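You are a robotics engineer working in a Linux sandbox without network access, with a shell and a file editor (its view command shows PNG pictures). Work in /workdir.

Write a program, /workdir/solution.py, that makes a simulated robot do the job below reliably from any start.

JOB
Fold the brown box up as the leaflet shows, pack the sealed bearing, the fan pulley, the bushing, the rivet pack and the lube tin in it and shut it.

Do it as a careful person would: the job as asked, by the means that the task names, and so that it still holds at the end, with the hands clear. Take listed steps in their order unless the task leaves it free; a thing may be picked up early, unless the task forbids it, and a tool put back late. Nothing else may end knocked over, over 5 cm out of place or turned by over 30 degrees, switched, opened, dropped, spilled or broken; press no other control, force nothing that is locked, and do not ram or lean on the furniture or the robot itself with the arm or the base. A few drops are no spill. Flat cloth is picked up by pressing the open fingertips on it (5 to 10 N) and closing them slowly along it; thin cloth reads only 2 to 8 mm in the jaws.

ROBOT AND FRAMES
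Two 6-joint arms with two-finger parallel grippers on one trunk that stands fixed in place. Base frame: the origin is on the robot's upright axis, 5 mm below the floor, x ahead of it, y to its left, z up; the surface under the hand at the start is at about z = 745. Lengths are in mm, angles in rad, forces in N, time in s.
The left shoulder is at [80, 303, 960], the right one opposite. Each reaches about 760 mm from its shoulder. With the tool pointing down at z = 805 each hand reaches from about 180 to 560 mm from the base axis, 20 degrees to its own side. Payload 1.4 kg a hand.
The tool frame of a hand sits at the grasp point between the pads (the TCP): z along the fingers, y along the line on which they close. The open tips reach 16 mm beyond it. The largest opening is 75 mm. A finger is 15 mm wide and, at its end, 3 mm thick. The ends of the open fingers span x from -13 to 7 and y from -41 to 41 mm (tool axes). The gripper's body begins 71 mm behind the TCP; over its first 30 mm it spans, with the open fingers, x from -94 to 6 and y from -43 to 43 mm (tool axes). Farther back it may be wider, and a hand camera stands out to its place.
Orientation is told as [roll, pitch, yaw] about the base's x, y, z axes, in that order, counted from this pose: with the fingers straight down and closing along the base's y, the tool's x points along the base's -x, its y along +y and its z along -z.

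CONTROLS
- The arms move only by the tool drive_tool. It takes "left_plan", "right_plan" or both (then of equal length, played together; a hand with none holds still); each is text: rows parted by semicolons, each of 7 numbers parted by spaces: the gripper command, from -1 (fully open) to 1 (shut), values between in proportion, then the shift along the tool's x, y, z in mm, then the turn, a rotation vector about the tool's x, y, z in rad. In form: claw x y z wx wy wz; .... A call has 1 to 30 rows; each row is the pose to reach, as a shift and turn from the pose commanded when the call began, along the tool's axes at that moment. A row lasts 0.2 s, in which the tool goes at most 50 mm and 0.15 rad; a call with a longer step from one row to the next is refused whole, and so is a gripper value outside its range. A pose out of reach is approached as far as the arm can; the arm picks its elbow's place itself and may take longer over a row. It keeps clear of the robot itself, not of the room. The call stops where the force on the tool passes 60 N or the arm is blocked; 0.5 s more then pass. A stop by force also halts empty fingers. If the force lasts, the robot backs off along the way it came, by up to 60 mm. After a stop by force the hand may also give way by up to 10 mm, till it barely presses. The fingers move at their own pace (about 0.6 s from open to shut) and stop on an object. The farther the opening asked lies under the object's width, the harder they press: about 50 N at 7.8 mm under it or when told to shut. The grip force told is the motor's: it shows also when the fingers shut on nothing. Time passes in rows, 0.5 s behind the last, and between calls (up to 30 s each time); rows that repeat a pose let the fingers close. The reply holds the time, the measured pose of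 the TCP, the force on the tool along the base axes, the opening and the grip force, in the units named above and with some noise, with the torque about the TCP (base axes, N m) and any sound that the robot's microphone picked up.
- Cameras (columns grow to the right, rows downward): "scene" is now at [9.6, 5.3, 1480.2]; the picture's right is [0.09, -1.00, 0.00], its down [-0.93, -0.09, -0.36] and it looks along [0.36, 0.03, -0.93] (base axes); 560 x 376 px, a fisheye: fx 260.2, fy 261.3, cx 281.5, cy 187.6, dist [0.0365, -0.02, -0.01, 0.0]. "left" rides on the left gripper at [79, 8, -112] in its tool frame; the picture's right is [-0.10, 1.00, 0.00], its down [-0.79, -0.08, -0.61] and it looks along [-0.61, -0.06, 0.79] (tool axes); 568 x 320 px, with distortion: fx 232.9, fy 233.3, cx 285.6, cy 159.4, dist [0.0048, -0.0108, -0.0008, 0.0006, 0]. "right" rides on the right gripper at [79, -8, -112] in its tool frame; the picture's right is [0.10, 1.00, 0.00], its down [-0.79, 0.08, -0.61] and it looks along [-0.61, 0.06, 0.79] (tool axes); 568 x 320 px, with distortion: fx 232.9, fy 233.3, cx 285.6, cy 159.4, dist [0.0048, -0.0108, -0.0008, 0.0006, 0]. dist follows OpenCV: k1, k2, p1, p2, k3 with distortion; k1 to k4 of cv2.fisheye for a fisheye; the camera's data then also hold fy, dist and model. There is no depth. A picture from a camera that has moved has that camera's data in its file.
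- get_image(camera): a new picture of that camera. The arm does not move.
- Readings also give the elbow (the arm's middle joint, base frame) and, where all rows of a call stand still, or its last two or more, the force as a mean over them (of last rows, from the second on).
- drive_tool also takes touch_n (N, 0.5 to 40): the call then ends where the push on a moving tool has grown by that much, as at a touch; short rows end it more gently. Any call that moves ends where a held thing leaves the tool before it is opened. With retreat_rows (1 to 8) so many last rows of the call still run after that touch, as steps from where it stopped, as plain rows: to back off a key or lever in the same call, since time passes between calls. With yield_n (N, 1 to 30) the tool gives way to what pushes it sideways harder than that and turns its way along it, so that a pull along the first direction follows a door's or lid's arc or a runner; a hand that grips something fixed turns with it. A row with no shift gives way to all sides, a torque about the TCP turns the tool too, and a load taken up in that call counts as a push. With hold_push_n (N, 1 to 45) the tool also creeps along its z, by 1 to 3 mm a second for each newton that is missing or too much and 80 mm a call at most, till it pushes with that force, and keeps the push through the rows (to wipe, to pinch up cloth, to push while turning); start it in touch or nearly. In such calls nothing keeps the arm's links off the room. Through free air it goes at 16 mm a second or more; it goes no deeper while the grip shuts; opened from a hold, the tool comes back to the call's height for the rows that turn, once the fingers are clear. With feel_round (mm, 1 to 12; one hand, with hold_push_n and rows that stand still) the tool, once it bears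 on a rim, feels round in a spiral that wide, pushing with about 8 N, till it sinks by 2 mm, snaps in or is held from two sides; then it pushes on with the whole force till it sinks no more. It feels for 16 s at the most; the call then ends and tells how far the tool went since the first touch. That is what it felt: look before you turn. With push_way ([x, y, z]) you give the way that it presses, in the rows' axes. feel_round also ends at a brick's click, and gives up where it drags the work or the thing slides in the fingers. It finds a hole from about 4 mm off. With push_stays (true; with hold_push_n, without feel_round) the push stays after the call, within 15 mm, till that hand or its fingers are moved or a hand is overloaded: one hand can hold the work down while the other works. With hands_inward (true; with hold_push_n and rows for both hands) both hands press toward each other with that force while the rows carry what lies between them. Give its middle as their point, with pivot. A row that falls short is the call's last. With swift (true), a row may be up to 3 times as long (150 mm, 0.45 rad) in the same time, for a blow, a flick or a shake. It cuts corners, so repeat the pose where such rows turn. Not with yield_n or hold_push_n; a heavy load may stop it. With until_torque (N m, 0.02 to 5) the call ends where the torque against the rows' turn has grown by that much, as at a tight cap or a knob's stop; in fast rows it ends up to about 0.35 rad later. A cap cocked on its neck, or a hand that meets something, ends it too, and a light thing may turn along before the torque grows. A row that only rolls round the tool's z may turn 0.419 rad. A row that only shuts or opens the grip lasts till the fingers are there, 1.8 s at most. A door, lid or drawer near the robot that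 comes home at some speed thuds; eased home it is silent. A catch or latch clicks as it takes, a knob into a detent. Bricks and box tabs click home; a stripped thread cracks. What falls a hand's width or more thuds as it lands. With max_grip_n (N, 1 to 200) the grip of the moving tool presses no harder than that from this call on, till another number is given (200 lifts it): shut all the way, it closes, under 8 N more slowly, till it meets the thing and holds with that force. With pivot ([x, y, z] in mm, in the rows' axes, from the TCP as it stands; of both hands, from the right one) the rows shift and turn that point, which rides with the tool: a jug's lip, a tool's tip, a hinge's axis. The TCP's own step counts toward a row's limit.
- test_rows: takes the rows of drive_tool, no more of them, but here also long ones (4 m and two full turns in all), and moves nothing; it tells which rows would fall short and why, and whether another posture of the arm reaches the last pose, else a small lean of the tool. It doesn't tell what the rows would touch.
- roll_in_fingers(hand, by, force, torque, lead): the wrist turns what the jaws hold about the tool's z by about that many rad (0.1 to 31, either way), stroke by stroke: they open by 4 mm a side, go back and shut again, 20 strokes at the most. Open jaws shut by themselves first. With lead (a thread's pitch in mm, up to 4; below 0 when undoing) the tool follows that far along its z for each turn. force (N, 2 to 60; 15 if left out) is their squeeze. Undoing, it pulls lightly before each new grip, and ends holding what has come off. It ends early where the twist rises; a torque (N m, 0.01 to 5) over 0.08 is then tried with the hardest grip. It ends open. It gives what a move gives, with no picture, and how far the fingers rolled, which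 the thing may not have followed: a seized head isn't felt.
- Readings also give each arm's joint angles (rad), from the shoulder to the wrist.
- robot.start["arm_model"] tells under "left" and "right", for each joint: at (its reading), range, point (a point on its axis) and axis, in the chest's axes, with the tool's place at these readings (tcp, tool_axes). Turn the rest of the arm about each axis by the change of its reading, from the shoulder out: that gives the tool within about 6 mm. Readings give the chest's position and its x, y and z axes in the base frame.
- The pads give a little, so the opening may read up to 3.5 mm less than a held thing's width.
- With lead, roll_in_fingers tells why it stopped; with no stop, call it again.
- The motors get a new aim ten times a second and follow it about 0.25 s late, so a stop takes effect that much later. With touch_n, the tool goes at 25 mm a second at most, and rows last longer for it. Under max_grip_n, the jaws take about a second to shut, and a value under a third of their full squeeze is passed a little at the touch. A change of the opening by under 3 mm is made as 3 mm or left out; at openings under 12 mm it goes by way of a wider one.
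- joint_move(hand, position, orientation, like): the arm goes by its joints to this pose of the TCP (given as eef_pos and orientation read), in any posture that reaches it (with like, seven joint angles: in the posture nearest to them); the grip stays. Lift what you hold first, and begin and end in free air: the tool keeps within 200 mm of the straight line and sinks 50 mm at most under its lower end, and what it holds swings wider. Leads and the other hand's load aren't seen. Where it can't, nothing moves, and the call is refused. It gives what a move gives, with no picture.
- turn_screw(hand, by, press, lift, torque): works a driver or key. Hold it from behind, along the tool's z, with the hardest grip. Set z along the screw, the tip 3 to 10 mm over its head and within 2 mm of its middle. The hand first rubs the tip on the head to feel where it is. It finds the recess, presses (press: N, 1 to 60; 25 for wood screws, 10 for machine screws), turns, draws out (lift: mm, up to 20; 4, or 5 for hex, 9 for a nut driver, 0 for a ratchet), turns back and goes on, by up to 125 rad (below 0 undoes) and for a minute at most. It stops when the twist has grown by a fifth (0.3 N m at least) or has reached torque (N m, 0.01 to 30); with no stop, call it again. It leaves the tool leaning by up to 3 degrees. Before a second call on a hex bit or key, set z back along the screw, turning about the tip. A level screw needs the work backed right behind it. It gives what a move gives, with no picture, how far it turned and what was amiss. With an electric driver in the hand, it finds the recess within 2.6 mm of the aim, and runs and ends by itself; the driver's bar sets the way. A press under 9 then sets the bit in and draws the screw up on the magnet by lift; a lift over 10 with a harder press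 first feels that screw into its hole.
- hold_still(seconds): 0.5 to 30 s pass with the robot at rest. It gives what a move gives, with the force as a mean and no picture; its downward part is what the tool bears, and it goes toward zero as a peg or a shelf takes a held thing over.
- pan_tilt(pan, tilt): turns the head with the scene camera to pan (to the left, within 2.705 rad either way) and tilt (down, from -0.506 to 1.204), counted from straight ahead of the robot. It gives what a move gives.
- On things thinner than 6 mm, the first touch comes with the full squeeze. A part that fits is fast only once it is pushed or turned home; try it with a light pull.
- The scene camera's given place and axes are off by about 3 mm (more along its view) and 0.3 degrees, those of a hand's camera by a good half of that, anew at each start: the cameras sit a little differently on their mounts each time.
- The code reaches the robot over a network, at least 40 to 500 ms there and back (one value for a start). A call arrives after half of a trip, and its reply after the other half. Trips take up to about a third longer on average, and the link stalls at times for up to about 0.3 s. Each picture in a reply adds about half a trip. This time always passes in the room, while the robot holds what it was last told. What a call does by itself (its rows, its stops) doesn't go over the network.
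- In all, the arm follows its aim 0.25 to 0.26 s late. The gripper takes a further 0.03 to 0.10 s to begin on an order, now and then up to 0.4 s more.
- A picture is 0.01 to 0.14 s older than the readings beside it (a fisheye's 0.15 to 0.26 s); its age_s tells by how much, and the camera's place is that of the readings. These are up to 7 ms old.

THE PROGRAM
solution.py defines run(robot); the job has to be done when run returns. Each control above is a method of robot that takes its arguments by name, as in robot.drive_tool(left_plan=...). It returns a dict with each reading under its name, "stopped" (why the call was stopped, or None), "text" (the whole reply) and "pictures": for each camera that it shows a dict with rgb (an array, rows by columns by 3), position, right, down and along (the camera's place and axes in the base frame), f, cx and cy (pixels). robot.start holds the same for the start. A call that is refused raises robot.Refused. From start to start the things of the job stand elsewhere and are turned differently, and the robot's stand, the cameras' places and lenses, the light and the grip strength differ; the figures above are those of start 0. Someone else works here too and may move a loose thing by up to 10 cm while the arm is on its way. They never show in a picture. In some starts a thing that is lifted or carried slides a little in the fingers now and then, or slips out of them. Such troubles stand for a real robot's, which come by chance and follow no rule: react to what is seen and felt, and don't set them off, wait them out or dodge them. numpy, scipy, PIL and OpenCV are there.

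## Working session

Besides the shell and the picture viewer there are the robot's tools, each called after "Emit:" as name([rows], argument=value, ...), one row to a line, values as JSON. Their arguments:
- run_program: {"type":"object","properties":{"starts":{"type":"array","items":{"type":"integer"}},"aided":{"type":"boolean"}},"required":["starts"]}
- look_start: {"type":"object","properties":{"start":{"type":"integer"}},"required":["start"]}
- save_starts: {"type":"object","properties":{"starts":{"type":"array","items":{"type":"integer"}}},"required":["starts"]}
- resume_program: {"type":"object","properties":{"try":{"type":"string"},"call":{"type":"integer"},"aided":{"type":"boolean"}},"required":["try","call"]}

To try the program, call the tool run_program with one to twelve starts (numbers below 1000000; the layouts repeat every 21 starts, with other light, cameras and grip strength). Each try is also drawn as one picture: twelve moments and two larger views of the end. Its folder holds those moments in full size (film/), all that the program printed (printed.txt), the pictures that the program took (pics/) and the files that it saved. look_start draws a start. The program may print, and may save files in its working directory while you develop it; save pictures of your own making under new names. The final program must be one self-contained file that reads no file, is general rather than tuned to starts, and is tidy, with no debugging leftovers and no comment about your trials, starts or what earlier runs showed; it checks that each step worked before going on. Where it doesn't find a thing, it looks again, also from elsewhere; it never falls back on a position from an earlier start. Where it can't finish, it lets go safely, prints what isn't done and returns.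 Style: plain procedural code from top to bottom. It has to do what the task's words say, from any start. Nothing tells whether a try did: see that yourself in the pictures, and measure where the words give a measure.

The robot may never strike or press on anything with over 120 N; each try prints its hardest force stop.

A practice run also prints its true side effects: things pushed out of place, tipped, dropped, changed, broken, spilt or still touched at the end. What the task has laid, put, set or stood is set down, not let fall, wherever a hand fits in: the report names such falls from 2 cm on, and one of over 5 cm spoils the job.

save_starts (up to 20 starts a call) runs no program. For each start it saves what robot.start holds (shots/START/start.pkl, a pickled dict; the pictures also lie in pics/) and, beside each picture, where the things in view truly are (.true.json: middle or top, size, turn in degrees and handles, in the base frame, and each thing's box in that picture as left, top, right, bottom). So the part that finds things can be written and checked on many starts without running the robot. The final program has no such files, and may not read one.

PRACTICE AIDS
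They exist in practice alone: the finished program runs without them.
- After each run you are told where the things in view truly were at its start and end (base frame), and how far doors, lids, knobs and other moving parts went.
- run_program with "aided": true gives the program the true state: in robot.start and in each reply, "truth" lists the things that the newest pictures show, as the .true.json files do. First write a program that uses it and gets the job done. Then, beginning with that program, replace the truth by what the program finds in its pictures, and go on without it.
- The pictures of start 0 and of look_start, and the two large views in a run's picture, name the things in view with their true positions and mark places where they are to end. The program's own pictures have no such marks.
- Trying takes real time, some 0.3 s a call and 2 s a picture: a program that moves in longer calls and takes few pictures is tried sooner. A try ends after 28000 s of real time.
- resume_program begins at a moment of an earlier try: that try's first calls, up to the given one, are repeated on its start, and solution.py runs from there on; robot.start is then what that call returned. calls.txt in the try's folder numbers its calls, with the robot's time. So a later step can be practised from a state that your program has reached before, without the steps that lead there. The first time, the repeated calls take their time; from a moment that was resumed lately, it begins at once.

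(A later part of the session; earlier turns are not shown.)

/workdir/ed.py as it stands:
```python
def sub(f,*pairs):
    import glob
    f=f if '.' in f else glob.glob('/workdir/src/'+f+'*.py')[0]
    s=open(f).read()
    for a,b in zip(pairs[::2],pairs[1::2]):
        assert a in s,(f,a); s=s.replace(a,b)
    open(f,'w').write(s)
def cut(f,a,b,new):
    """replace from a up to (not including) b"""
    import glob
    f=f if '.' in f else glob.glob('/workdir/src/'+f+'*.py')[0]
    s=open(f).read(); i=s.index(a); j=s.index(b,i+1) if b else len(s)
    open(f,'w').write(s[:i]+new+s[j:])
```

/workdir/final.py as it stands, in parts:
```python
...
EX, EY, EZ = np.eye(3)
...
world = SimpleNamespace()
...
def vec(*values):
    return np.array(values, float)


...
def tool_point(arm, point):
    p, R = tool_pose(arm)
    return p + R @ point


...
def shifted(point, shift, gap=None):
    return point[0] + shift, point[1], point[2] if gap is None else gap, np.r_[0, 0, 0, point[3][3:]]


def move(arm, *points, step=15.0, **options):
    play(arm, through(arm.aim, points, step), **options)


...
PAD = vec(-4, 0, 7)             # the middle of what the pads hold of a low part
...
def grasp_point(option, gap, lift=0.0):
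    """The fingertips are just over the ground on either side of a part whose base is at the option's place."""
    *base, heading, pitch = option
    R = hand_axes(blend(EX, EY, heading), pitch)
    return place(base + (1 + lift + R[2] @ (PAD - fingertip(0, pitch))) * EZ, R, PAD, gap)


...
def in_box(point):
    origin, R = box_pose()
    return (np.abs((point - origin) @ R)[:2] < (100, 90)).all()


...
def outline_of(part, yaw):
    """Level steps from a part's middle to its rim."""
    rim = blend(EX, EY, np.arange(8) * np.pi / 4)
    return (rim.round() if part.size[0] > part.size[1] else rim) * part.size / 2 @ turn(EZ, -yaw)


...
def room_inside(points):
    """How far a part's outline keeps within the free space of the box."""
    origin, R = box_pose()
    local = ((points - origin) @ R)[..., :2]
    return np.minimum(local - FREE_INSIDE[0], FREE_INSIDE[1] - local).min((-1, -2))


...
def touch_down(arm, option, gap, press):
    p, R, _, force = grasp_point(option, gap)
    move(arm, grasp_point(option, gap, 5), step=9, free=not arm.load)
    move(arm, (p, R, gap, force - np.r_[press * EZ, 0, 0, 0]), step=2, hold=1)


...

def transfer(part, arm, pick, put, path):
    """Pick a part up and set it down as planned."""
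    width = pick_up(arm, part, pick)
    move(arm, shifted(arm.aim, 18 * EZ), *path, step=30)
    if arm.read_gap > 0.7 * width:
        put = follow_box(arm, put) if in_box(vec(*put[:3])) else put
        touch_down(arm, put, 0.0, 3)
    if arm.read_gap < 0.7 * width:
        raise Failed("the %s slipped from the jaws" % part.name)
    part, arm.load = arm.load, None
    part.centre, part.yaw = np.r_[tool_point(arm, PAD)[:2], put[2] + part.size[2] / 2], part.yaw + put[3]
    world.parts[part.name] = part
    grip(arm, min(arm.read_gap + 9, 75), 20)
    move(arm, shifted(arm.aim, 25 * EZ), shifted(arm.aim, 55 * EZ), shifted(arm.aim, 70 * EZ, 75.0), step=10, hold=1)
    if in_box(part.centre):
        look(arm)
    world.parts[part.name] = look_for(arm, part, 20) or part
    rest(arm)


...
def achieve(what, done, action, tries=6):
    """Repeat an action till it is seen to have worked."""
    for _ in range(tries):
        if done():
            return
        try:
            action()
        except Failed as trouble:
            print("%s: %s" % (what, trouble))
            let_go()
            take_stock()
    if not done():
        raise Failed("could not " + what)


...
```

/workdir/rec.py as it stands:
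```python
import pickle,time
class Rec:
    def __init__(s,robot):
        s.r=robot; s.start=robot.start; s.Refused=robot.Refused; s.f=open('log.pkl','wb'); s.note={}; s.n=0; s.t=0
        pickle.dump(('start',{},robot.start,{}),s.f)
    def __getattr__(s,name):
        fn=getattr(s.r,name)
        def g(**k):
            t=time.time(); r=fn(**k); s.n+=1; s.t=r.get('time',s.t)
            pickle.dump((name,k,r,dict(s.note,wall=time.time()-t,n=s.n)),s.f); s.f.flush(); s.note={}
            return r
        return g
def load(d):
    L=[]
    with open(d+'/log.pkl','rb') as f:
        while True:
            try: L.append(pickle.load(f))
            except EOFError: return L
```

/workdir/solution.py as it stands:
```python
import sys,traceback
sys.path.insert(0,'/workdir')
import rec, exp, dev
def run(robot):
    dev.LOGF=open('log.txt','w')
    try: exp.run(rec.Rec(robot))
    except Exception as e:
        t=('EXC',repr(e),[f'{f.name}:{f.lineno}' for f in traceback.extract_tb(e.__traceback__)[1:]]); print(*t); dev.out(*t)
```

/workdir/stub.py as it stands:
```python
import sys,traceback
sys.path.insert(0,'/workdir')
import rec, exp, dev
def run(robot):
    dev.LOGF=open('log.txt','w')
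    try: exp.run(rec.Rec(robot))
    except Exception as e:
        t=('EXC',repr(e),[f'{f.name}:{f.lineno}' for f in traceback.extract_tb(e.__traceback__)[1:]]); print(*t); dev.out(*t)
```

```bash
cd /workdir && cat > e1.py <<'E'
from ed import *
sub('h_carry','def transfer(part','''def set_down(arm, put):
    """Lower a held part onto its place, anew if it comes down where it would be in the lid's way."""
    outline, aim = outline_of(arm.load, arm.load.yaw + put[3]), vec(*put)
    for again in (False, True, True):
        if again:
            move(arm, shifted(arm.aim, 12 * EZ), grasp_point(aim, 0.0, 16), step=8)
        touch_down(arm, aim, 0.0, 3)
        middle = tool_point(arm, PAD)
        if arm.read_gap < 20 or not in_box(middle) or room_inside(middle + outline) > 1:
            break
        log("AGAIN", room_inside(middle + outline), put[:2] - middle[:2])  # DEV
        aim[:2] += 0.7 * (put[:2] - middle[:2])


def transfer(part''','        touch_down(arm, put, 0.0, 3)\n','        set_down(arm, put)\n')
E
python e1.py; python build.py final.py; cat build.py; sed -n '/^# -* the arms/,/^# -* motion/p' final.py | head -420
```

```text
[] 2771 lines
"""build.py [file]: the self-contained program (default final.py); 'cp stub.py solution.py' gives the logging stub"""
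import glob,re,sys
text='\n\n\n'.join(''.join(l for l in open(f) if not l.rstrip().endswith('# DEV')).strip('\n') for f in sorted(glob.glob('/workdir/src/*.py')))+'\n'
out=sys.argv[1] if len(sys.argv)>1 else 'final.py'
open('/workdir/'+out,'w').write(text); compile(text,out,'exec')
for i,l in enumerate(text.split('\n')):
    if len(l)>120: print('long',i+1,len(l),l.strip()[:60])
for n in re.findall(r'^def (\w+)',text,re.M)+[w for m in re.findall(r'^([A-Z][A-Z_, ]+) =',text,re.M) for w in m.split(', ')]:
    if len(re.findall(r'\b'+n+r'\b',text))<2: print('unused',n)
import collections
print([n for n,c in collections.Counter(re.findall(r'^def (\w+)',text,re.M)).items() if c>1],text.count('\n'),'lines')
```

```bash
cd /workdir && cat src/b_arm.py src/c_box.py | grep -v "# DEV$"; sed -n 1,110p src/d_room.py | grep -v "# DEV$"
```

```text
# ---------------------------------------------------------------- arm model

JOINTS = [0, 1, 3, 4, 5, 6]
SHOULDER = vec(60, 300, 0)                              # the left one, from the chest
SHOULDER_OUT, UPPER_ARM, FOREARM, FOREARM_BEND, WRIST = 20, 264, 252.2, 0.2402, 74
WRIST_TO_TCP = vec(44, 0, 166.3)
LINK_MASS = vec(0.1, 1.4, 1.0, 0.45, 0.35, 0.9)
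STIFFNESS = vec(80, 80, 80, 10, 10, 10)                 # N m per rad of command lead
FRICTION = vec(7, 5, 9, 13, 17, 12) * 1e-3              # lead that sets an unloaded joint moving
LOAD_FRICTION = vec(2, 2.4, 2.2, 12, 12, 12) * 1e-3     # more lead per N m of load
LASH_TORQUE = vec(0.3, 0.3, 0.3, 0.1, 0.1, 0.1)
NO_FORCE = np.zeros(6)                                  # a force, and the tool point it acts at

# An arm's calibration: joint zeros, flex, backlash, shoulder shift and tilt, camera mount.
ZERO, FLEX, LASH, SHIFT, TILT, MOUNT = (slice(0, 6), slice(6, 12), slice(12, 18), slice(18, 21),
                                        slice(21, 24), slice(24, 30))
CAL_MEAN = np.r_[np.zeros(6), -1e-3 * vec(1, 1, 1, 5, 5, 5), np.full(6, -1e-3), np.zeros(12)]
CAL_SPREAD = np.r_[vec(20, 20, 20, 45, 45, 45) * 1e-3, vec(0.5, 0.5, 0.6, 3, 3, 3) * 1e-3,
                   np.full(6, 1e-3), 12, 10, 8, 0.015, 0.015, 1e-4, 1.8, 1.8, 2.0, np.full(3, 0.004)]


def make_arm(start, hand, first_index):
    side = 1 if hand == "left" else -1
    arm = SimpleNamespace(
        hand=hand, side=side, cal=slice(first_index, first_index + len(CAL_MEAN)),
        shoulder=np.array(start["chest position"]) + SHOULDER * [1, side, 1],
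        limits=np.array(start["arm_model"][hand]["range"])[JOINTS],
        extra=np.zeros((2, 6)), gap=75.0, way=np.zeros(6), load=None)
    arm.limits[1, 0] = -0.58                            # farther back, the upper arm meets the trunk
    read_arm(arm, start)
    arm.command = arm.q.copy()
    return arm


def chain(arm, q):
    """Nominal tool position and axes, joint points and joint axes."""
    q1, q2, q3, q4, q5, q6 = np.moveaxis(q, -1, 0)
    out, across = blend(EX, EY, -arm.side * q1), blend(EY, -EX, -arm.side * q1)
    shoulder = arm.shoulder + SHOULDER_OUT * out
    elbow = shoulder + UPPER_ARM * blend(EZ, out, q2)
    wrist = elbow + FOREARM * blend(EZ, out, q2 + q3 - FOREARM_BEND)
    ahead = blend(EZ, out, q2 + q3 + q4)
    under = cross(across, ahead)
    hand = wrist + WRIST * ahead
    z = blend(ahead, across, arm.side * (q5 - np.pi / 2))
    x = blend(under, cross(z, under), -arm.side * q6)
    R = np.stack([x, cross(z, x), z], -1)
    points = np.stack([arm.shoulder + 0 * out, shoulder, elbow, wrist, hand - 58 * under, hand], -2)
    axes = np.stack([0 * out - arm.side * EZ, across, across, across, -arm.side * under,
                     -arm.side * z], -2)
    return hand + R @ WRIST_TO_TCP, R, points, axes


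def solve_joints(arm, p, R):
    """Nominal inverse kinematics; a pose beyond the reach gives an elbow bent the wrong way."""
    hand = p - R @ WRIST_TO_TCP - arm.shoulder
    heading = np.arctan2(hand[..., 1], hand[..., 0])
    out, across = blend(EX, EY, heading), blend(EY, -EX, heading)
    x, z = R[..., 0], R[..., 2]
    slope = np.pi - np.arctan2(dot(z, out), -z[..., 2])
    ahead = blend(EZ, out, slope)
    under = cross(across, ahead)
    wrist = hand - WRIST * ahead - SHOULDER_OUT * out
    cosine = (dot(wrist, wrist) - UPPER_ARM ** 2 - FOREARM ** 2) / (2 * UPPER_ARM * FOREARM)
    bend = np.arccos(np.clip(cosine, -1, 1)) - np.maximum(cosine - 1, 0)
    q2 = np.arctan2(dot(wrist, out), wrist[..., 2]) \
        - np.arctan2(FOREARM * np.sin(bend), UPPER_ARM + FOREARM * np.cos(bend))
    q3 = bend + FOREARM_BEND
    return np.stack([-arm.side * heading, q2, q3, slope - q2 - q3,
                     np.pi / 2 + arm.side * np.arcsin(np.clip(dot(z, across), -1, 1)),
                     -arm.side * np.arctan2(dot(x, cross(z, under)), dot(x, under))], -1)


def joint_loads(arm, q, force=NO_FORCE):
    """Motor torques that bear the arm's weight, and those that exert a force at the fingertips."""
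    p, R, points, axes = chain(arm, q)
    centres = (points[..., [1, 1, 2, 5, 5, 5], :] + points[..., [1, 2, 3, 5, 5, 5], :]) / 2
    centres[..., 5, :] += R @ vec(12, 0, 45)
    outer = np.triu(np.ones((6, 6))) * LINK_MASS
    weight = 9.81e-3 * cross(axes, outer @ centres - outer.sum(1)[:, None] * points)[..., 2]
    contact = (p + apply(R, force[..., 3:]))[..., None, :]
    return weight, 1e-3 * dot(cross(axes, contact - points), force[..., None, :3])


def strain(arm, q, push):
    """How near a push comes to the command lead at which the robot takes the arm for blocked."""
    lead = push / STIFFNESS
    return np.maximum(np.abs(lead).max(-1) / 0.29, norm(chain(arm, q + lead)[0] - chain(arm, q)[0]) / 160)


def joint_error(cal, torque):
    """True minus read joint angles."""
    return cal[..., ZERO] + cal[..., FLEX] * torque + cal[..., LASH] * np.tanh(torque / LASH_TORQUE)


def true_chain(arm, q, cal=None):
    """Tool position, tool axes and joint points in the room, for true joint angles."""
    cal = world.x[arm.cal] if cal is None else cal
    p, R, points, _ = chain(arm, q)
    tilt, origin = rot(cal[..., TILT]), arm.shoulder + cal[..., SHIFT]
    return (apply(tilt, p - arm.shoulder) + origin, tilt @ R,
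            (points - arm.shoulder) @ inverse(tilt) + origin[..., None, :])


def true_joints_for(arm, p, R):
    cal = world.x[arm.cal]
    back = rot(-cal[TILT])
    return solve_joints(arm, apply(back, p - cal[SHIFT] - arm.shoulder) + arm.shoulder, back @ R)


def motor_torque(arm):
    return joint_loads(arm, arm.q)[0] + STIFFNESS * (arm.command - arm.q)


def true_joints(arm):
    return arm.q + joint_error(world.x[arm.cal], motor_torque(arm))


def tool_pose(arm):
    return true_chain(arm, true_joints(arm))[:2]


def tool_point(arm, point):
    p, R = tool_pose(arm)
    return p + R @ point


def read_arm(arm, reply):
    arm.read_p = np.array(reply[arm.hand + "_eef_pos"])
    arm.read_R = Rotation.from_euler("xyz", reply[arm.hand + "_orientation"]).as_matrix() @ TOOL_DOWN
    arm.q = solve_joints(arm, arm.read_p, arm.read_R)
    arm.read_gap = reply[arm.hand + "_finger_gap"]
    arm.read_grip = reply[arm.hand + "_grip_force"]
    arm.read_force, arm.read_torque = (vec(*reply[arm.hand + key]) for key in ("_contact_force", "_wrist_torque"))


# ---------------------------------------------------------------- box model

CARD = 3.0


def panel(name, parent, hinge, outward, outline):
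    outline = np.c_[outline, np.zeros(len(outline))]
    if cross(outline, np.roll(outline, -1, 0))[:, 2].sum() < 0:
        outline = outline[::-1]
    hinge = vec(*hinge, 0)
    return SimpleNamespace(name=name, parent=parent, hinge=hinge, outward=outward, outline=outline,
                           axis=cross(outward, EZ), width=((outline - hinge) @ outward).max())


def blank_panels():
    """The panels of the flat blank, each after the one that it hangs on."""
    def whole(*half):
        return list(half) + [(-x, y) for x, y in half[::-1]]

    panels = [
        panel("floor", None, (0, 0), EY, whole((101.5, -91.5), (101.5, 91.5))),
        panel("front wall", "floor", (0, -91.5), -EY, whole((103, -91.5), (103, -139.5))),
        panel("wall top", "front wall", (0, -139.5), -EY, whole((99.5, -139.5), (99.5, -146.4))),
        panel("inner wall", "wall top", (0, -146.4), -EY, whole((99.5, -146.4), (98, -192.7))),
        panel("back wall", "floor", (0, 91.5), EY, whole((101, 91.5), (101, 139.6))),
        panel("lid", "back wall", (0, 139.6), EY, whole((96.5, 139.6), (96.5, 312.6))),
        panel("flap", "lid", (0, 312.6), EY, whole((90.5, 312.6), (79, 352.5)))]
    for side, sign in (("left", -1), ("right", 1)):
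        for name, parent, hinge, outward, outline in (
                ("side", "floor", (101.5, 0), EX,
                 [(101.5, -88.2), (149.6, -88.2), (149.6, 88.2), (101.5, 88.2)]),
                ("front ear", side + " side", (127, -88.2), -EY,
                 [(105.5, -88.2), (105.5, -146), (139, -146), (148.7, -127), (148.7, -88.2)]),
                ("back ear", side + " side", (126, 88.2), EY,
                 [(104.5, 88.2), (104.5, 144), (138, 144), (147.3, 125), (147.3, 88.2)]),
                ("wing", "lid", (96.5, 240), EX,
                 [(96.5, 145), (108, 151), (121, 163), (135.5, 190), (135.5, 292), (96.5, 307)])):
            panels.append(panel(side + " " + name, parent, vec(*hinge) * [sign, 1],
                                outward * [sign, 1, 1], np.array(outline) * [sign, 1]))
    for index, item in enumerate(panels):
        item.index = index
    return {item.name: item for item in panels}


PANELS = blank_panels()
WALLS = ["left side", "right side", "front wall"]
FRONT = ["front wall", "wall top", "inner wall"]
FRONT_EARS = ["left front ear", "right front ear"]
LID = ["back wall", "lid", "flap", "left wing", "right wing"]

# The estimated state: both arms' calibration, the head camera's error, and the box's pose,
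# its size against the drawing and its crease angles.
HEAD, BOX, SIZE, CREASES = slice(60, 66), slice(66, 70), 70, slice(71, 71 + len(PANELS))
POSE = [66, 67, 69]             # the box's x, y and yaw


def crease(name):
    """Where a panel's angle is kept in the state."""
    return CREASES.start + PANELS[name].index


def box_pose(x=None):
    x = world.x if x is None else x
    return x[..., BOX][..., :3], turn(EZ, x[..., BOX][..., 3])


def box_point(*point):
    origin, R = box_pose()
    return origin + world.x[SIZE] * R @ vec(*point)


def panel_frames(x):
    """For each panel, the shift and turn that take it from the flat blank to its place."""
    frames = {"floor": box_pose(x)}
    for item in list(PANELS.values())[1:]:
        shift, R = frames[item.parent]
        turned = R @ turn(item.axis, x[..., crease(item.name)])
        frames[item.name] = shift + x[..., SIZE, None] * ((R - turned) @ item.hinge), turned
    return frames


def hinge_frame(name, x=None):
    """A crease's middle and axis, the direction of its panel when flat, and the parent's normal."""
    item = PANELS[name]
    shift, R = panel_frames(world.x if x is None else x)[item.parent]
    return shift + world.x[SIZE] * R @ item.hinge, R @ item.axis, R @ item.outward, R[:, 2]


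def with_angles(angles):
    x = world.x.copy()
    for name, angle in angles.items():
        x[crease(name)] = angle
    return x


def move_box(pose):
    """Note that the box has come to this pose with what it holds."""
    origin, change = box_pose()[0].copy(), pose - world.x[POSE]
    for part in (world.parts[name] for name in world.packed):
        part.centre = origin + change * [1, 1, 0] + turn(EZ, change[2]) @ (part.centre - origin)
        part.yaw += change[2]
    world.x[POSE] = pose


def angle_of(*names):
    return sum(world.x[crease(name)] for name in names)


def expect(name, angle, doubt=7 * DEG):
    """Take a crease to be near this angle till the next look."""
    world.x[crease(name)], world.doubts[name] = angle, doubt


# ---------------------------------------------------------------- clearance

# Balls that cover a finger (y counted from its pad) and the rest of a hand, in the tool frame.
FINGER_BALLS = vec((1, 2, 11, 5), (1, 5, -8, 6), (-20, 5, -10, 6), (-2, 9, -32, 9), (-22, 9, -32, 9),
                   (-44, 9, -35, 9), (-6, 17, -60, 13), (-44, 17, -60, 13), (-80, 17, -66, 13))
HAND_BALLS = vec(*[(x, y, -89, 20) for x in (-13, -44, -75) for y in (-24, 24)],
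                 (-44, 0, -122, 35), (12, 0, -125, 18), (48, 0, -125, 14), (88, 0, -120, 26))
LINK_BALLS = [(5, 5, 0, 38), (4, 4, 0, 38), (3, 4, 0.5, 40), (3, 3, 0, 42), (2, 3, 0.75, 48), (2, 3, 0.5, 55),
              (2, 3, 0.25, 55), (2, 2, 0, 55), (1, 2, 0.6, 50)]
FINGER_COUNT = 2 * len(FINGER_BALLS)
BALL_RADII = np.r_[FINGER_BALLS[:, 3], FINGER_BALLS[:, 3], HAND_BALLS[:, 3], vec(*LINK_BALLS)[:, 3]]
# The robot keeps its two arms' commanded poses about this far apart; it does not count the cameras.
GUARD_RADII = BALL_RADII + np.r_[np.full(FINGER_COUNT + 8, 8), -80, -80, 10, 0, 0, 10, 25, 30, 30, 25, 10]


def block(centre, half, R=np.eye(3), pad=0.0):
    return np.r_[centre, half, pad, R.ravel()]


PLINTH = block((0, 0, 820), (160, 410, 73))
BODY_BLOCKS = [block((0, 0, 700), (160, 422, 193), pad=8), block((0, 0, 1200), (60, 70, 400), pad=20)]


def arm_balls(arm, q, gap, cal=None):
    p, R, points = true_chain(arm, q, cal)
    finger = FINGER_BALLS[:, :3] + EY * (gap + 0 * q[..., 0])[..., None, None] / 2
    hand = np.concatenate([finger, finger * [1, -1, 1], 0 * finger[..., :1, :] + HAND_BALLS[:, :3]], -2)
    links = np.stack([points[..., a, :] * (1 - t) + points[..., b, :] * t for a, b, t, _ in LINK_BALLS], -2)
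    return np.concatenate([hand @ inverse(R) + p[..., None, :], links], -2)


def card_blocks(but=()):
    blocks = []
    for name, (shift, R) in panel_frames(world.x).items():
        outline = world.x[SIZE] * PANELS[name].outline
        low, high = outline.min(0), outline.max(0)
        if name not in but:
            blocks.append(block(shift + R @ (low + high) / 2, (high - low + CARD * EZ) / 2, R))
    return blocks


def flat_panels():
    return [name for name, (_, R) in panel_frames(world.x).items() if R[2, 2] > 0.99]


def table_height():
    return world.x[BOX][2] - CARD / 2


def table_block():
    return block((0, 0, table_height() - 200), (2000, 2000, 200))


def off_table(points):
    """How far these points are beyond the table's edge; negative if they are over the table."""
    return (np.abs((points - world.table[:3]) @ world.table[7:].reshape(3, 3)) - world.table[3:6])[..., :2].max(-1)


def part_blocks(*but):
    """Blocks for the parts; a round one takes three."""
    return [block(part.centre, part.size / 2 * shape, turn(EZ, part.yaw + angle * DEG))
            for part in world.parts.values() if part.name not in but
            for shape, angle in ([(1, 0)] if part.size[0] > part.size[1] else
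                                 product([(0.93, 0.53, 1)], (0, 60, 120)))]


def fixed_blocks():
    return BODY_BLOCKS + world.leaflet + world.walls


def other(arm):
    return world.arms[arm is world.arms[0]]


def arm_blocks(arm, q=None, margin=15):
    balls = arm_balls(arm, true_joints(arm) if q is None else q, arm.gap)
    return [block(centre, (0, 0, 0), pad=radius + margin) for centre, radius in zip(balls, BALL_RADII)]


def guard_blocks(arm, q, gap, force):
    balls = arm_balls(arm, q + joint_loads(arm, q, force)[1] / STIFFNESS, gap)
    return [block(centre, (0, 0, 0), pad=radius) for centre, radius in zip(balls, GUARD_RADII)]


def distance(points, blocks):
    """How far each point is from the nearest block."""
    nearest = np.full(points.shape[:-1], 1e4)
    for item in blocks:
        over = np.abs((points - item[:3]) @ item[7:].reshape(3, 3)) - item[3:6]
        outside = np.maximum(over, 0)
        depth = np.minimum(np.maximum(np.maximum(over[..., 0], over[..., 1]), over[..., 2]), 0)
        nearest = np.minimum(nearest, np.sqrt(np.einsum("...i,...i", outside, outside)) + depth - item[6])
    return nearest


def clearance(arm, q, gap, blocks, touched=()):
    """The least room around an arm. Its fingers may meet the touched blocks."""
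    balls = arm_balls(arm, q, gap)
    as_read = arm_balls(arm, q - world.x[arm.cal][ZERO], gap, 0 * CAL_MEAN)
    room = np.minimum(distance(balls, blocks), distance(as_read, BODY_BLOCKS))
    room[..., FINGER_COUNT:] = np.minimum(room[..., FINGER_COUNT:],
                                          distance(balls[..., FINGER_COUNT:, :], touched))
    return (room - BALL_RADII).min(-1)


def joint_margin(arm, q):
    """The least angle left to a joint's stop; 150 mm of spare reach count as one rad."""
    read = q - world.x[arm.cal][ZERO]
    low = np.maximum(arm.limits[:, 0], [-2, -2, 0, -2, 0.15, -3])
    high = np.minimum(arm.limits[:, 1], [2, 3, 3, 2, np.pi - 0.15, 3])
```

```bash
cd /workdir && grep -n "#\|\"\"\"" src/f_see.py src/g_find.py | grep -v "# DEV$" | cut -d: -f3- | cut -c1-150; grep -v "# DEV$" src/g_look.py; sed -n '/^def begin/,$p' src/f_see.py | grep -v "# DEV$"
```

```text
# ---------------------------------------------------------------- cameras
# Corners of a finger (y counted from its pad) and of the gripper's body, in the tool frame.
VIEW_SPREAD = vec(0.4, 0.4, 0.4, 1e-3, 1e-3, 1e-3)      # what the model misses of a single view
    """A picture with what is needed to read it: the camera's joints, and where the robot is in the way."""
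    """1 for the card's colour and -1 for the table's, from how much warmer than the table it is."""
    """The pixels whose rays meet any of these blocks."""
    """Pixels of points given in a camera's axes."""
    """A camera's true place and axes."""
    """Image values at pixel places of any shape."""
# ---------------------------------------------------------------- following the card
    """Points along the outlines of all panels: place, outward direction and panel number."""
    """The number of the panel that the ray through each point meets first, or -1."""
    """The edge points that a view shows, with their pixels, normals and what lies beyond them."""
    """How many pixels outside each expected edge the picture shows one; NaN where it shows none."""
    """Correct the state by the card edges in a view; returns the share of them that fit."""
    """How many pixels off their expected places the fingertips are in these views, and how surely."""
    """Correct a hand camera's mount by where it sees its own fingertips."""
    """One Kalman step."""
# ---------------------------------------------------------------- finding the blank and the furniture
    """Points of a level rectangle, with x along the rows."""
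    """The score, place and yaw at which a square pattern, drawn at the grid's scale, fits best."""
    """Which of these points of the box frame lie over the flat blank."""
    """The table's level as the head sees it: a grid, its warmth and redness, and where these are known."""
    """The total, the start and the end of the stretch of positions that has the most votes."""
    """Find the table by the colour around the blank, and the leaflet that stands on it."""
    near += 12                                  # the head also sees the face of the near edge
# ---------------------------------------------------------------- finding the parts
# The parts, each with the least score of a match.
    """A way for a part to lie: its size, its sides' colour, and the (width, colour, height) shapes on its top."""
    """Brightness and two hues, in which light and colour cast are mere offsets."""
    """The direction of the edges in a picture of features, whichever side is the brighter."""
    """For each pixel: 1 if the image round it equals the pattern but for an offset, and 0 if it is unrelated."""
    """How a part looks at the level of its top, seen at a slant, and which pixels belong to it."""
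    """For each point of a grid, how well a part fits there, and the yaw and scale at which it does."""
    """The best fit of a part that stands within reach of a point, other than at the places taken."""
    """How well a match has to fit to be believed."""
    """The credible matches of these parts all over the table, away from the other parts."""
    """The best choice among these matches in which no part and no place occurs twice."""
# ---------------------------------------------------------------- looking

CLOSE_VIEW = 480                # the distance up to which a hand camera tells the parts apart


def hand_axes(closing, pitch=0.0, down=-EZ):
    """Tool axes with the jaws along a direction and the body leaning toward the camera's side."""
    z = blend(down, -cross(closing, down), pitch)
    return np.stack([cross(closing, z), closing + 0 * z, z], -1)


def everything_but(arm, *parts):
    return fixed_blocks() + card_blocks() + part_blocks(*parts) + [table_block()] + arm_blocks(other(arm))


def viewpoints(arm, targets, low, high, room, reach=np.inf):
    """Postures in free air near some points, with the share of these that the hand camera sees."""
    random = np.random.default_rng(1)
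    count = 1500
    p = random.choice(targets, count) + random.uniform([-90, -90, low], [90, 90, high], (count, 3))
    R = rot(random.uniform(-0.6, 0.6, (count, 3)) * [1, 1, 0]) \
        @ hand_axes(blend(EY, -EX, random.uniform(-2.2, 2.2, count)), np.full(count, 0.25))
    q = true_joints_for(arm, p, R)
    good = np.nonzero(joint_margin(arm, q) > 0.15)[0]
    good = good[clearance(arm, q[good], 75.0, everything_but(arm)) > room]
    local = ((targets - p[good, None]) @ R[good] - arm.camera[0]) @ arm.camera[1]
    seen = (sample(arm.blind, lens(arm.optics, local), 1) == 0) & (local[..., 2] > 0.5 * norm(local))
    return q[good], (seen & (norm(local) < reach)).mean(1)


def calibrate(arm, count=8):
    """Find an arm's errors from views of the flat blank in postures as unlike as can be."""
    rim = (np.abs(EDGE_POINTS[:, 0]) > 130) | (np.abs(EDGE_POINTS[:, 1] - 80) > 270)
    targets = card_points(world.x, EDGE_POINTS[rim][::4], EDGE_PANEL[rim][::4])
    views, visited = [], []
    while len(views) < count:
        if len(visited) > 2 * count:
            raise Failed("the %s camera does not show the blank" % arm.hand)
        q, seen = viewpoints(arm, targets, 50, 170, 35 if len(views) > 1 else 75)
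        if not len(q):
            break
        novelty = np.min([norm((q - before) * [2, 2, 1.5, 1, 1, 0.6]) for before in visited] or [1], 0)
        visited.append(q[np.argmax(novelty * np.minimum(seen, 0.4 if len(views) > 1 else 1))])
        travel_joints(arm, visited[-1], 75.0)
        view = take_view(arm)
        if fit_view(view):
            views.append(view)
    rest(arm)
    return views


def calibrate_arms():
    before = world.spread.copy()
    scene = take_view()
    fit_view(scene)
    taken = [calibrate(arm) for arm in world.arms]
    world.spread = before
    fit_view(scene)
    for views in filter(None, taken):
        fit_fingertips(views)


# ---------------------------------------------------------------- following the box

def slab_points():
    """Points round both faces of each panel: place, step to the next point, panel number."""
    found = []
    for item, face in product(PANELS.values(), (-1.2, 1.2)):
        for a, b in zip(item.outline, np.roll(item.outline, -1, 0)):
            count = int(norm(b - a) / 16) + 1
            found += [np.r_[a + k / count * (b - a) + face * EZ, (b - a) / count, item.index] for k in range(count)]
    found = np.array(found)
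    return found[:, :3], found[:, 3:6], found[:, 6].astype(int)


SLAB_POINTS, SLAB_STEPS, SLAB_PANEL = slab_points()


def add_evidence(view):
    """Give a view its votes for and against card, and its brightness gradient."""
    held = [block(tool_point(arm, PAD), arm.load.size / 2) for arm in world.arms if arm.load]
    usable = view.hidden + covered(view, part_blocks() + held) == 0
    votes, light = card_votes(view.warmth), cv2.GaussianBlur(np.log(view.colour.sum(-1) + 40), (0, 0), 0.7)
    view.zoom, view.pose = 1 if view.arm else 2, camera_pose(view, world.x)
    view.votes = cv2.resize(np.where(view.over_table, votes, np.minimum(votes, 0)) * usable, None,
                            fx=view.zoom, fy=view.zoom)
    view.gradient = np.dstack(np.gradient(light)[::-1]) * usable[..., None]
    return view


def silhouette(view, points):
    """The pixels of a view's votes that the card covers."""
    local = (points - view.pose[0]) @ view.pose[1]
    ahead = local[:, 2] > 0.1 * norm(local)
    pixels = np.int32(16 * (view.zoom * (lens(view.picture, local[ahead]) + 0.5) - 0.5))
    mask = np.zeros(view.votes.shape, np.uint8)
    for corners in filter(len, np.split(pixels, np.nonzero(np.diff(SLAB_PANEL[ahead]))[0] + 1)):
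        cv2.fillConvexPoly(mask, cv2.convexHull(corners), 1, shift=4)
    return mask


def support(views, states, names=()):
    """How well the views bear out each state, by the card's silhouette and by these panels' free edges."""
    points, scores = card_points(states, SLAB_POINTS, SLAB_PANEL), np.zeros(len(states))
    for view, k in product(views, range(len(states))):
        mask = silhouette(view, points[k])
        scores[k] += cv2.mean(view.votes, mask)[0] * cv2.countNonZero(mask)
    for item in (PANELS[name] for name in names):
        free = (SLAB_PANEL == item.index) & ((SLAB_POINTS + SLAB_STEPS / 2 - item.hinge) @ item.outward > 1)
        ends = card_points(states, (SLAB_POINTS + SLAB_STEPS)[free], SLAB_PANEL[free])
        for view in views:
            a, b = project(view, points[:, free], view.pose), project(view, ends, view.pose)
            slope = dot(sample(view.gradient, np.linspace(a, b, 5)[1:]), unit(b - a)[..., ::-1] * [1, -1])
            strength = np.minimum(np.abs(slope) / 0.08, 1).mean(0) - 0.15 * (slope != 0).mean(0)
            scores += 2 * dot(strength, np.minimum(norm(b - a), 30))
    return scores


def fit_box(views):
    """Find the box's place and its doubtful angles; returns how well its outline then fits."""
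    doubts, expected = world.doubts, world.x.copy()
    for name in ("front wall", "inner wall", "back wall"):
        if 5 * DEG < angle_of(name) < 75 * DEG:
            doubts.setdefault(name, 4 * DEG)                # these go on sinking under their load
    creases, spreads = [crease(name) for name in doubts], vec(*doubts.values())
    steps = np.eye(len(world.x))[POSE + creases] \
        * np.r_[1, 1, 0.4 * DEG, np.full(len(creases), DEG)][:, None]

    def improve(changes):
        states = world.x + np.vstack([0 * world.x, changes])
        surprise = np.log1p(((states - expected)[:, creases] / spreads) ** 2).sum(1)
        best = np.argmax(support(views, states, doubts) - 50 * surprise - 3 * norm((states - expected)[:, BOX]))
        world.x = states[best]
        return best > 0

    def descend(moves, sizes):
        for size in sizes:
            while improve(size * np.vstack([moves, -moves])):
                pass

    loose = any(at_rest(arm) for arm in world.arms)         # else one hand keeps the box in its place
    descend(steps[:3], (12, 4, 1.5) * loose)
    for step, (name, spread) in zip(steps[3:], doubts.items()):
        changes = np.arange(-12 * spread, 12 * spread, 2.5 * DEG)
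        changes = changes[np.abs(angle_of(name) + changes - 55 * DEG) < 65 * DEG] / DEG
        outward = hinge_frame(name)[2][:2] @ steps[:2]      # a shift of the box can pass for a change of the angle
        shares = (0, 0.15, 0.3, 0.45, 0.6) if loose and spread > 10 * DEG else [0]
        improve(np.vstack([np.outer(changes, step + share * outward) for share in shares]))
    descend(np.vstack([steps, np.diff(steps[3:], axis=0)]), (4, 1.5, 0.6))
    found, world.x[POSE] = world.x[POSE], expected[POSE]
    move_box(found)
    world.doubts, agreeing, count = {}, 0, 1
    for view in views:
        mask = silhouette(view, card_points(world.x, SLAB_POINTS, SLAB_PANEL))
        votes = (view.votes * (2.0 * mask - 1))[cv2.morphologyEx(mask, cv2.MORPH_GRADIENT, np.ones((13, 13))) > 0]
        agreeing, count = agreeing + votes.sum(), count + np.abs(votes).sum()
    return agreeing / count


def doubt_all():
    fixed = FRONT + FRONT_EARS + WALLS[:2] if world.locked else []
    world.doubts = {name: 7 * DEG for name in list(PANELS)[1:] if name not in fixed}


def look(arm=None):
    """Bring the box's state up to date, with the head and one hand or with all three cameras."""
    views = [add_evidence(take_view(camera)) for camera in [None] + ([arm] if arm else world.arms)]
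    quality = fit_box(views)
    if quality < 0.7:
        doubt_all()
        quality = fit_box(views)
    if quality < 0.5:
        raise Failed("the box does not look as it should")
    return views


def loose_parts():
    return [name for name in PARTS if name not in world.packed]


def view_past(arm, swings):
    """The head's view with a resting arm swung aside by the first of these angles that there is room for."""
    postures = REST_JOINTS + np.outer(swings, np.eye(6)[0])
    for q in postures[clearance(arm, postures, 75.0, everything_but(arm)) > 30][:1]:
        travel_joints(arm, q)
    view = take_view()
    rest(arm)
    return view


def view_of(arm, spots):
    """A hand's view of as many of these spots on its side as it can take in."""
    near = spots[norm(spots - arm.shoulder) < np.minimum(norm(spots - other(arm).shoulder) + 50, 780)]
    q, seen = viewpoints(arm, near, 130, 260, 40, CLOSE_VIEW) if len(near) else ([], [])
    if len(q):
        travel_joints(arm, q[seen.argmax()], 75.0)
    view = take_view(arm)
    rest(arm)
    return view


def search_parts():
    """Look for the missing parts with the head, then with the hands where it does not see the table."""
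    missing, matches = [name for name in PARTS if name not in world.parts], []
    spots = level_grid(vec(450, 0, table_height()), vec(360, 800), 40).reshape(-1, 3)
    spots = unseen = spots[(off_table(spots) < 1) & (distance(spots, card_blocks()) > 10)]
    for count, arm in enumerate([None] + 6 * world.arms if missing else []):
        view = view_of(arm, unseen) if count > 2 else view_past(arm, (-1.2, -0.8, -0.4)) if arm else take_view()
        matches += scan_table(view, missing)
        if len(best_set(matches)) == len(missing):
            break
        unseen = unseen[(sample(view.hidden + covered(view, card_blocks()), project(view, unseen), 1) > 0)
                        | (norm(unseen - view.position) > (CLOSE_VIEW if view.arm else np.inf))]
        unseen = spots if count == 4 else unseen
    note_parts(best_set(matches))
    if len(world.parts) < len(PARTS):
        raise Failed("not found: " + ", ".join(name for name in PARTS if name not in world.parts))


def survey():
    """Find the blank, the table, the leaflet, the arms' errors and the parts."""
    for arm in world.arms:
        take_control(arm)
    for arm in world.arms:
        rest(arm)
    for pan in (-0.1, 0.5, -0.7):
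        call("pan_tilt", pan=pan, tilt=1.08)
        views = [view_past(arm, [0.9]) for arm in world.arms]
        if find_blank(*room_map(views)):
            break
    else:
        raise Failed("not found: the flat box")
    find_furniture(*room_map(views))
    lid_side = np.sign(np.cos(world.x[POSE][2]))
    world.front_arm = world.arms[int(lid_side > 0)]
    world.work_pose = vec(435, -120 * lid_side, (90 - 93 * lid_side) * DEG)
    calibrate_arms()
    find_furniture(*room_map(views))
    search_parts()


def begin(robot):
    world.robot, world.parts, world.leaflet, world.walls, world.clicks = robot, {}, [], [], 0
    world.doubts, world.mistakes, world.locked, world.tray_ready = {}, [], False, False
    world.packed, world.unmovable = set(), set()
    world.misses = {name: [] for name in PARTS}
    world.edge_push, world.most_push = 5.0, 11.0
    world.strokes, world.vain_strokes = {name: [0] for name in PANELS}, {name: [] for name in PANELS}
    world.arms = [make_arm(robot.start, "left", 0), make_arm(robot.start, "right", len(CAL_MEAN))]
    world.x = np.r_[CAL_MEAN, CAL_MEAN, np.zeros(6), 430, 0, 744, 0, 1, np.zeros(len(PANELS))]
    world.spread = np.diag(np.r_[CAL_SPREAD, CAL_SPREAD, 3, 3, 4, np.full(3, 0.005), 8, 8, 8, 0.04, 0.015,
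                                 np.full(len(PANELS), 1e-3)] ** 2)
    world.table, world.table_warmth = block((600, 0, table_height()), (300, 500, 0.1)), -0.1
    for arm in world.arms:
        picture, arm.table_warmth = robot.start["pictures"][arm.hand], -0.1
        arm.camera = (picture["position"] - arm.read_p) @ arm.read_R, arm.read_R.T @ camera_axes(picture)
        arm.optics, arm.blind = dict(picture, rgb=None), make_view(picture, arm).gripper
```

```bash
cd /workdir && python - <<'E'
from ed import *
sub('k_run','        except Failed as trouble:','        except (Failed, world.robot.Refused) as trouble:')
E
grep -n "Refused" rec.py; python build.py solution.py; grep -n "log(\|show(\|checkpoint\|DEV\|truth\|open(" solution.py; rm -rf /tmp/src_121; cp -r src /tmp/src_121; cp solution.py /tmp/solution_121.py
```

```text
4:        s.r=robot; s.start=robot.start; s.Refused=robot.Refused; s.f=open('log.pkl','wb'); s.note={}; s.n=0; s.t=0
[] 2771 lines
963:    image = np.mean([np.log(item.colour.sum(-1)) for item in views], 0)
1136:    return np.float32(np.log(colour) @ vec((0.17, 1, 0.7), (0.17, 0, -1.4), (0.17, -1, 0.7)))
1337:    votes, light = card_votes(view.warmth), cv2.GaussianBlur(np.log(view.colour.sum(-1) + 40), (0, 0), 0.7)
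```

Emit:
run_program(starts=[210,211,212,213,214,215,217,220,227,228,229,230])

```text
start 210: the program ran to its end; ended at 1905 s after 882 calls; force stops 0; side effects: none; picture: runs/121_start210/film.png
truly, at the start (base frame, mm): brown box middle [442.0, -243.0, 746.0], turned 20.0 degrees; sealed bearing middle [250.0, -423.0, 753.0], turned 36.0 degrees; brown box inside top [441.0, -242.0, 748.0], turned 20.0 degrees; fan pulley middle [346.0, -598.0, 755.0], turned -125.0 degrees; bushing middle [340.0, -443.0, 753.0], turned 142.0 degrees; rivet pack middle [586.0, 59.0, 754.0], turned 164.0 degrees; lube tin middle [520.0, 286.0, 755.0], turned 0.0 degrees; brown box left front ear middle [364.0, -396.0, 746.0], turned to -0.0 degrees (shut 90.0, open 0.0); brown box left side middle [324.0, -286.0, 746.0], turned to 0.0 degrees (shut 90.0, open 0.0); brown box front wall middle [481.0, -352.0, 746.0], turned to -0.0 degrees (shut 90.0, open 0.0); brown box wall top middle [490.0, -378.0, 746.0], turned to -0.0 degrees (shut 90.0, open 0.0); brown box inner wall middle [500.0, -403.0, 746.0], turned to 0.0 degrees (shut 90.0, open 0.0); brown box left back ear middle [285.0, -177.0, 746.0], turned to 0.0 degrees (shut 90.0, open 0.0); brown box right front ear middle [600.0, -311.0, 746.0], turned to -0.0 degrees (shut 90.0, open 0.0); brown box back wall middle [403.0, -134.0, 746.0], turned to -0.0 degrees (shut 90.0, open 0.0); brown box lid flap middle [329.0, 69.0, 746.0], turned to 0.0 degrees (shut 90.0, open 0.0)
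truly, at the end (base frame, mm): brown box wall top middle [395.0, -192.0, 795.0], turned to 78.7 degrees (shut 90.0, open 0.0); brown box front wall middle [393.0, -195.0, 770.0], turned to 89.5 degrees (shut 90.0, open 0.0); brown box inner wall middle [396.0, -188.0, 772.0], turned to 100.3 degrees (shut 90.0, open 0.0); brown box left side middle [331.0, -73.0, 770.0], turned to 89.7 degrees (shut 90.0, open 0.0); brown box left lid wing middle [340.0, -72.0, 772.0], turned to 98.9 degrees (shut 90.0, open 0.0); brown box lid middle [428.0, -103.0, 791.0], turned to 93.4 degrees (shut 90.0, open 0.0); brown box left back ear middle [388.0, 0.0, 770.0], turned to 90.3 degrees (shut 90.0, open 0.0); brown box right side middle [521.0, -145.0, 770.0], turned to 89.5 degrees (shut 90.0, open 0.0); brown box back wall middle [459.0, -23.0, 770.0], turned to 88.8 degrees (shut 90.0, open 0.0)
truly, parts that move: brown box left front ear turns from 90 (shut) to 0 (open) degrees: -0 at the start, -11.8 to 135.8 on the way, 89.6 at the end; brown box left side turns from 90 (shut) to 0 (open) degrees: 0 at the start, 0 to 140.2 on the way, 89.7 at the end; brown box front wall turns from 90 (shut) to 0 (open) degrees: -0 at the start, -0.3 to 90.6 on the way, 89.5 at the end; brown box wall top turns from 90 (shut) to 0 (open) degrees: -0 at the start, -0 to 80.5 on the way, 78.7 at the end; brown box inner wall turns from 90 (shut) to 0 (open) degrees: 0 at the start, 0 to 126 on the way, 100.3 at the end; brown box left back ear turns from 90 (shut) to 0 (open) degrees: 0 at the start, -11.8 to 155.4 on the way, 90.3 at the end; brown box right front ear turns from 90 (shut) to 0 (open) degrees: -0 at the start, -4.7 to 147.7 on the way, 89.6 at the end; brown box back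 wall turns from 90 (shut) to 0 (open) degrees: -0 at the start, -0.4 to 90.6 on the way, 88.8 at the end

start 211: the program ran to its end; ended at 2084 s after 942 calls; force stops 0; side effects: none; picture: runs/121_start211/film.png
truly, at the start (base frame, mm): brown box middle [468.0, -57.0, 733.0], turned 175.0 degrees; sealed bearing middle [652.0, -416.0, 740.0], turned 12.0 degrees; brown box inside top [468.0, -58.0, 735.0], turned 175.0 degrees; fan pulley middle [220.0, -195.0, 743.0], turned -76.0 degrees; bushing middle [302.0, -420.0, 740.0], turned 161.0 degrees; rivet pack middle [491.0, 331.0, 743.0], turned -155.0 degrees; lube tin middle [322.0, 203.0, 742.0], turned -17.0 degrees; brown box right lid wing middle [334.0, -276.0, 733.0], turned to 0.0 degrees (shut 90.0, open 0.0); brown box lid middle [450.0, -282.0, 733.0], turned to 0.0 degrees (shut 90.0, open 0.0); brown box right back ear middle [334.0, -161.0, 733.0], turned to 0.0 degrees (shut 90.0, open 0.0); brown box back wall middle [459.0, -172.0, 733.0], turned to -0.0 degrees (shut 90.0, open 0.0); brown box lid flap middle [441.0, -388.0, 733.0], turned to 0.0 degrees (shut 90.0, open 0.0); brown box right front ear middle [353.0, 71.0, 733.0], turned to -0.0 degrees (shut 90.0, open 0.0); brown box left lid wing middle [565.0, -295.0, 733.0], turned to 0.0 degrees (shut 90.0, open 0.0); brown box right side middle [343.0, -46.0, 733.0], turned to 0.0 degrees (shut 90.0, open 0.0); brown box left back ear middle [584.0, -182.0, 733.0], turned to 0.0 degrees (shut 90.0, open 0.0)
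truly, at the end (base frame, mm): brown box inside top [424.0, 106.0, 735.0], turned -159.0 degrees; brown box wall top middle [392.0, 191.0, 782.0], turned to 85.7 degrees (shut 90.0, open 0.0); brown box front wall middle [391.0, 194.0, 758.0], turned to 89.4 degrees (shut 90.0, open 0.0); brown box inner wall middle [394.0, 187.0, 758.0], turned to 93.4 degrees (shut 90.0, open 0.0); brown box right side middle [329.0, 72.0, 758.0], turned to 90.2 degrees (shut 90.0, open 0.0); brown box right lid wing middle [338.0, 70.0, 760.0], turned to 100.4 degrees (shut 90.0, open 0.0); brown box lid middle [426.0, 101.0, 778.0], turned to 94.5 degrees (shut 90.0, open 0.0); brown box right back ear middle [385.0, -1.0, 757.0], turned to 90.5 degrees (shut 90.0, open 0.0); brown box left side middle [519.0, 144.0, 758.0], turned to 89.6 degrees (shut 90.0, open 0.0)
truly, parts that move: brown box right lid wing turns from 90 (shut) to 0 (open) degrees: 0 at the start, 0 to 168.4 on the way, 100.4 at the end; brown box lid turns from 90 (shut) to 0 (open) degrees: 0 at the start, -0.5 to 94.5 on the way, 94.5 at the end; brown box right back ear turns from 90 (shut) to 0 (open) degrees: 0 at the start, -0.1 to 154.6 on the way, 90.5 at the end; brown box back wall turns from 90 (shut) to 0 (open) degrees: -0 at the start, -1 to 90.7 on the way, 87.6 at the end; brown box lid flap turns from 90 (shut) to 0 (open) degrees: 0 at the start, 0 to 110.9 on the way, 85.2 at the end; brown box right front ear turns from 90 (shut) to 0 (open) degrees: -0 at the start, -7.6 to 143.5 on the way, 89.6 at the end; brown box left lid wing turns from 90 (shut) to 0 (open) degrees: 0 at the start, 0 to 164.3 on the way, 97.8 at the end; brown box right side turns from 90 (shut) to 0 (open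) degrees: 0 at the start, 0 to 138.2 on the way, 90.2 at the end
pack the sealed bearing: the sealed bearing has moved

start 212: the program ran to its end; ended at 1984 s after 929 calls; force stops 0; side effects: none; picture: runs/121_start212/film.png
truly, at the start (base frame, mm): brown box middle [445.0, 58.0, 748.0], turned 33.0 degrees; sealed bearing middle [600.0, -205.0, 755.0], turned -58.0 degrees; brown box inside top [444.0, 59.0, 749.0], turned 33.0 degrees; fan pulley middle [757.0, -239.0, 757.0], turned -114.0 degrees; bushing middle [387.0, -320.0, 755.0], turned 138.0 degrees; rivet pack middle [629.0, 542.0, 757.0], turned -161.0 degrees; lube tin middle [702.0, 433.0, 757.0], turned 161.0 degrees; brown box lid flap middle [264.0, 336.0, 748.0], turned to 0.0 degrees (shut 90.0, open 0.0); brown box right lid wing middle [417.0, 313.0, 748.0], turned to 0.0 degrees (shut 90.0, open 0.0); brown box lid middle [322.0, 248.0, 748.0], turned to -0.0 degrees (shut 90.0, open 0.0); brown box left lid wing middle [223.0, 187.0, 748.0], turned to 0.0 degrees (shut 90.0, open 0.0); brown box left front ear middle [404.0, -109.0, 748.0], turned to -0.0 degrees (shut 90.0, open 0.0); brown box back wall middle [382.0, 155.0, 748.0], turned to -0.0 degrees (shut 90.0, open 0.0); brown box right back ear middle [488.0, 223.0, 748.0], turned to 0.0 degrees (shut 90.0, open 0.0)
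truly, at the end (base frame, mm): brown box wall top middle [396.0, -180.0, 796.0], turned to 86.4 degrees (shut 90.0, open 0.0); brown box front wall middle [395.0, -183.0, 772.0], turned to 89.4 degrees (shut 90.0, open 0.0); brown box inner wall middle [397.0, -176.0, 773.0], turned to 92.7 degrees (shut 90.0, open 0.0); brown box left side middle [335.0, -60.0, 772.0], turned to 91.2 degrees (shut 90.0, open 0.0); brown box left lid wing middle [342.0, -58.0, 774.0], turned to 94.9 degrees (shut 90.0, open 0.0); brown box lid middle [431.0, -91.0, 792.0], turned to 94.3 degrees (shut 90.0, open 0.0); brown box left back ear middle [393.0, 12.0, 771.0], turned to 89.8 degrees (shut 90.0, open 0.0); brown box right side middle [523.0, -135.0, 772.0], turned to 89.5 degrees (shut 90.0, open 0.0); brown box back wall middle [463.0, -12.0, 772.0], turned to 87.9 degrees (shut 90.0, open 0.0)
truly, parts that move: brown box lid flap turns from 90 (shut) to 0 (open) degrees: 0 at the start, 0 to 105.2 on the way, 85.5 at the end; brown box right lid wing turns from 90 (shut) to 0 (open) degrees: 0 at the start, 0 to 161.9 on the way, 96.2 at the end; brown box lid turns from 90 (shut) to 0 (open) degrees: -0 at the start, -0.6 to 94.3 on the way, 94.3 at the end; brown box left lid wing turns from 90 (shut) to 0 (open) degrees: 0 at the start, 0 to 159.9 on the way, 94.9 at the end; brown box left front ear turns from 90 (shut) to 0 (open) degrees: -0 at the start, -9.6 to 137.4 on the way, 89.6 at the end; brown box back wall turns from 90 (shut) to 0 (open) degrees: -0 at the start, -0.1 to 90.6 on the way, 87.9 at the end; brown box right back ear turns from 90 (shut) to 0 (open) degrees: 0 at the start, -4.6 to 150.6 on the way, 89.4 at the end; brown box left back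 ear turns from 90 (shut) to 0 (open) degrees: 0 at the start, -9.6 to 152.1 on the way, 89.8 at the end

start 213: the program ran to its end; ended at 1666 s after 945 calls; force stops 0; side effects: none; picture: runs/121_start213/film.png
truly, at the start (base frame, mm): brown box middle [429.0, 8.0, 743.0], turned -15.0 degrees; sealed bearing middle [442.0, -344.0, 750.0], turned 105.0 degrees; brown box inside top [429.0, 10.0, 745.0], turned -15.0 degrees; fan pulley middle [350.0, -216.0, 753.0], turned 54.0 degrees; bushing middle [439.0, -233.0, 751.0], turned -102.0 degrees; rivet pack middle [650.0, 190.0, 753.0], turned 104.0 degrees; lube tin middle [411.0, 428.0, 751.0], turned -175.0 degrees; brown box left back ear middle [336.0, 151.0, 743.0], turned to 0.0 degrees (shut 90.0, open 0.0); brown box left side middle [307.0, 40.0, 743.0], turned to 0.0 degrees (shut 90.0, open 0.0); brown box left lid wing middle [375.0, 259.0, 743.0], turned to 0.0 degrees (shut 90.0, open 0.0); brown box back wall middle [458.0, 120.0, 743.0], turned to 0.0 degrees (shut 90.0, open 0.0); brown box lid middle [486.0, 227.0, 743.0], turned to 0.0 degrees (shut 90.0, open 0.0); brown box left front ear middle [278.0, -74.0, 743.0], turned to 0.0 degrees (shut 90.0, open 0.0); brown box front wall middle [400.0, -104.0, 743.0], turned to -0.0 degrees (shut 90.0, open 0.0); brown box right back ear middle [579.0, 88.0, 743.0], turned to 0.0 degrees (shut 90.0, open 0.0); brown box wall top middle [393.0, -131.0, 743.0], turned to 0.0 degrees (shut 90.0, open 0.0)
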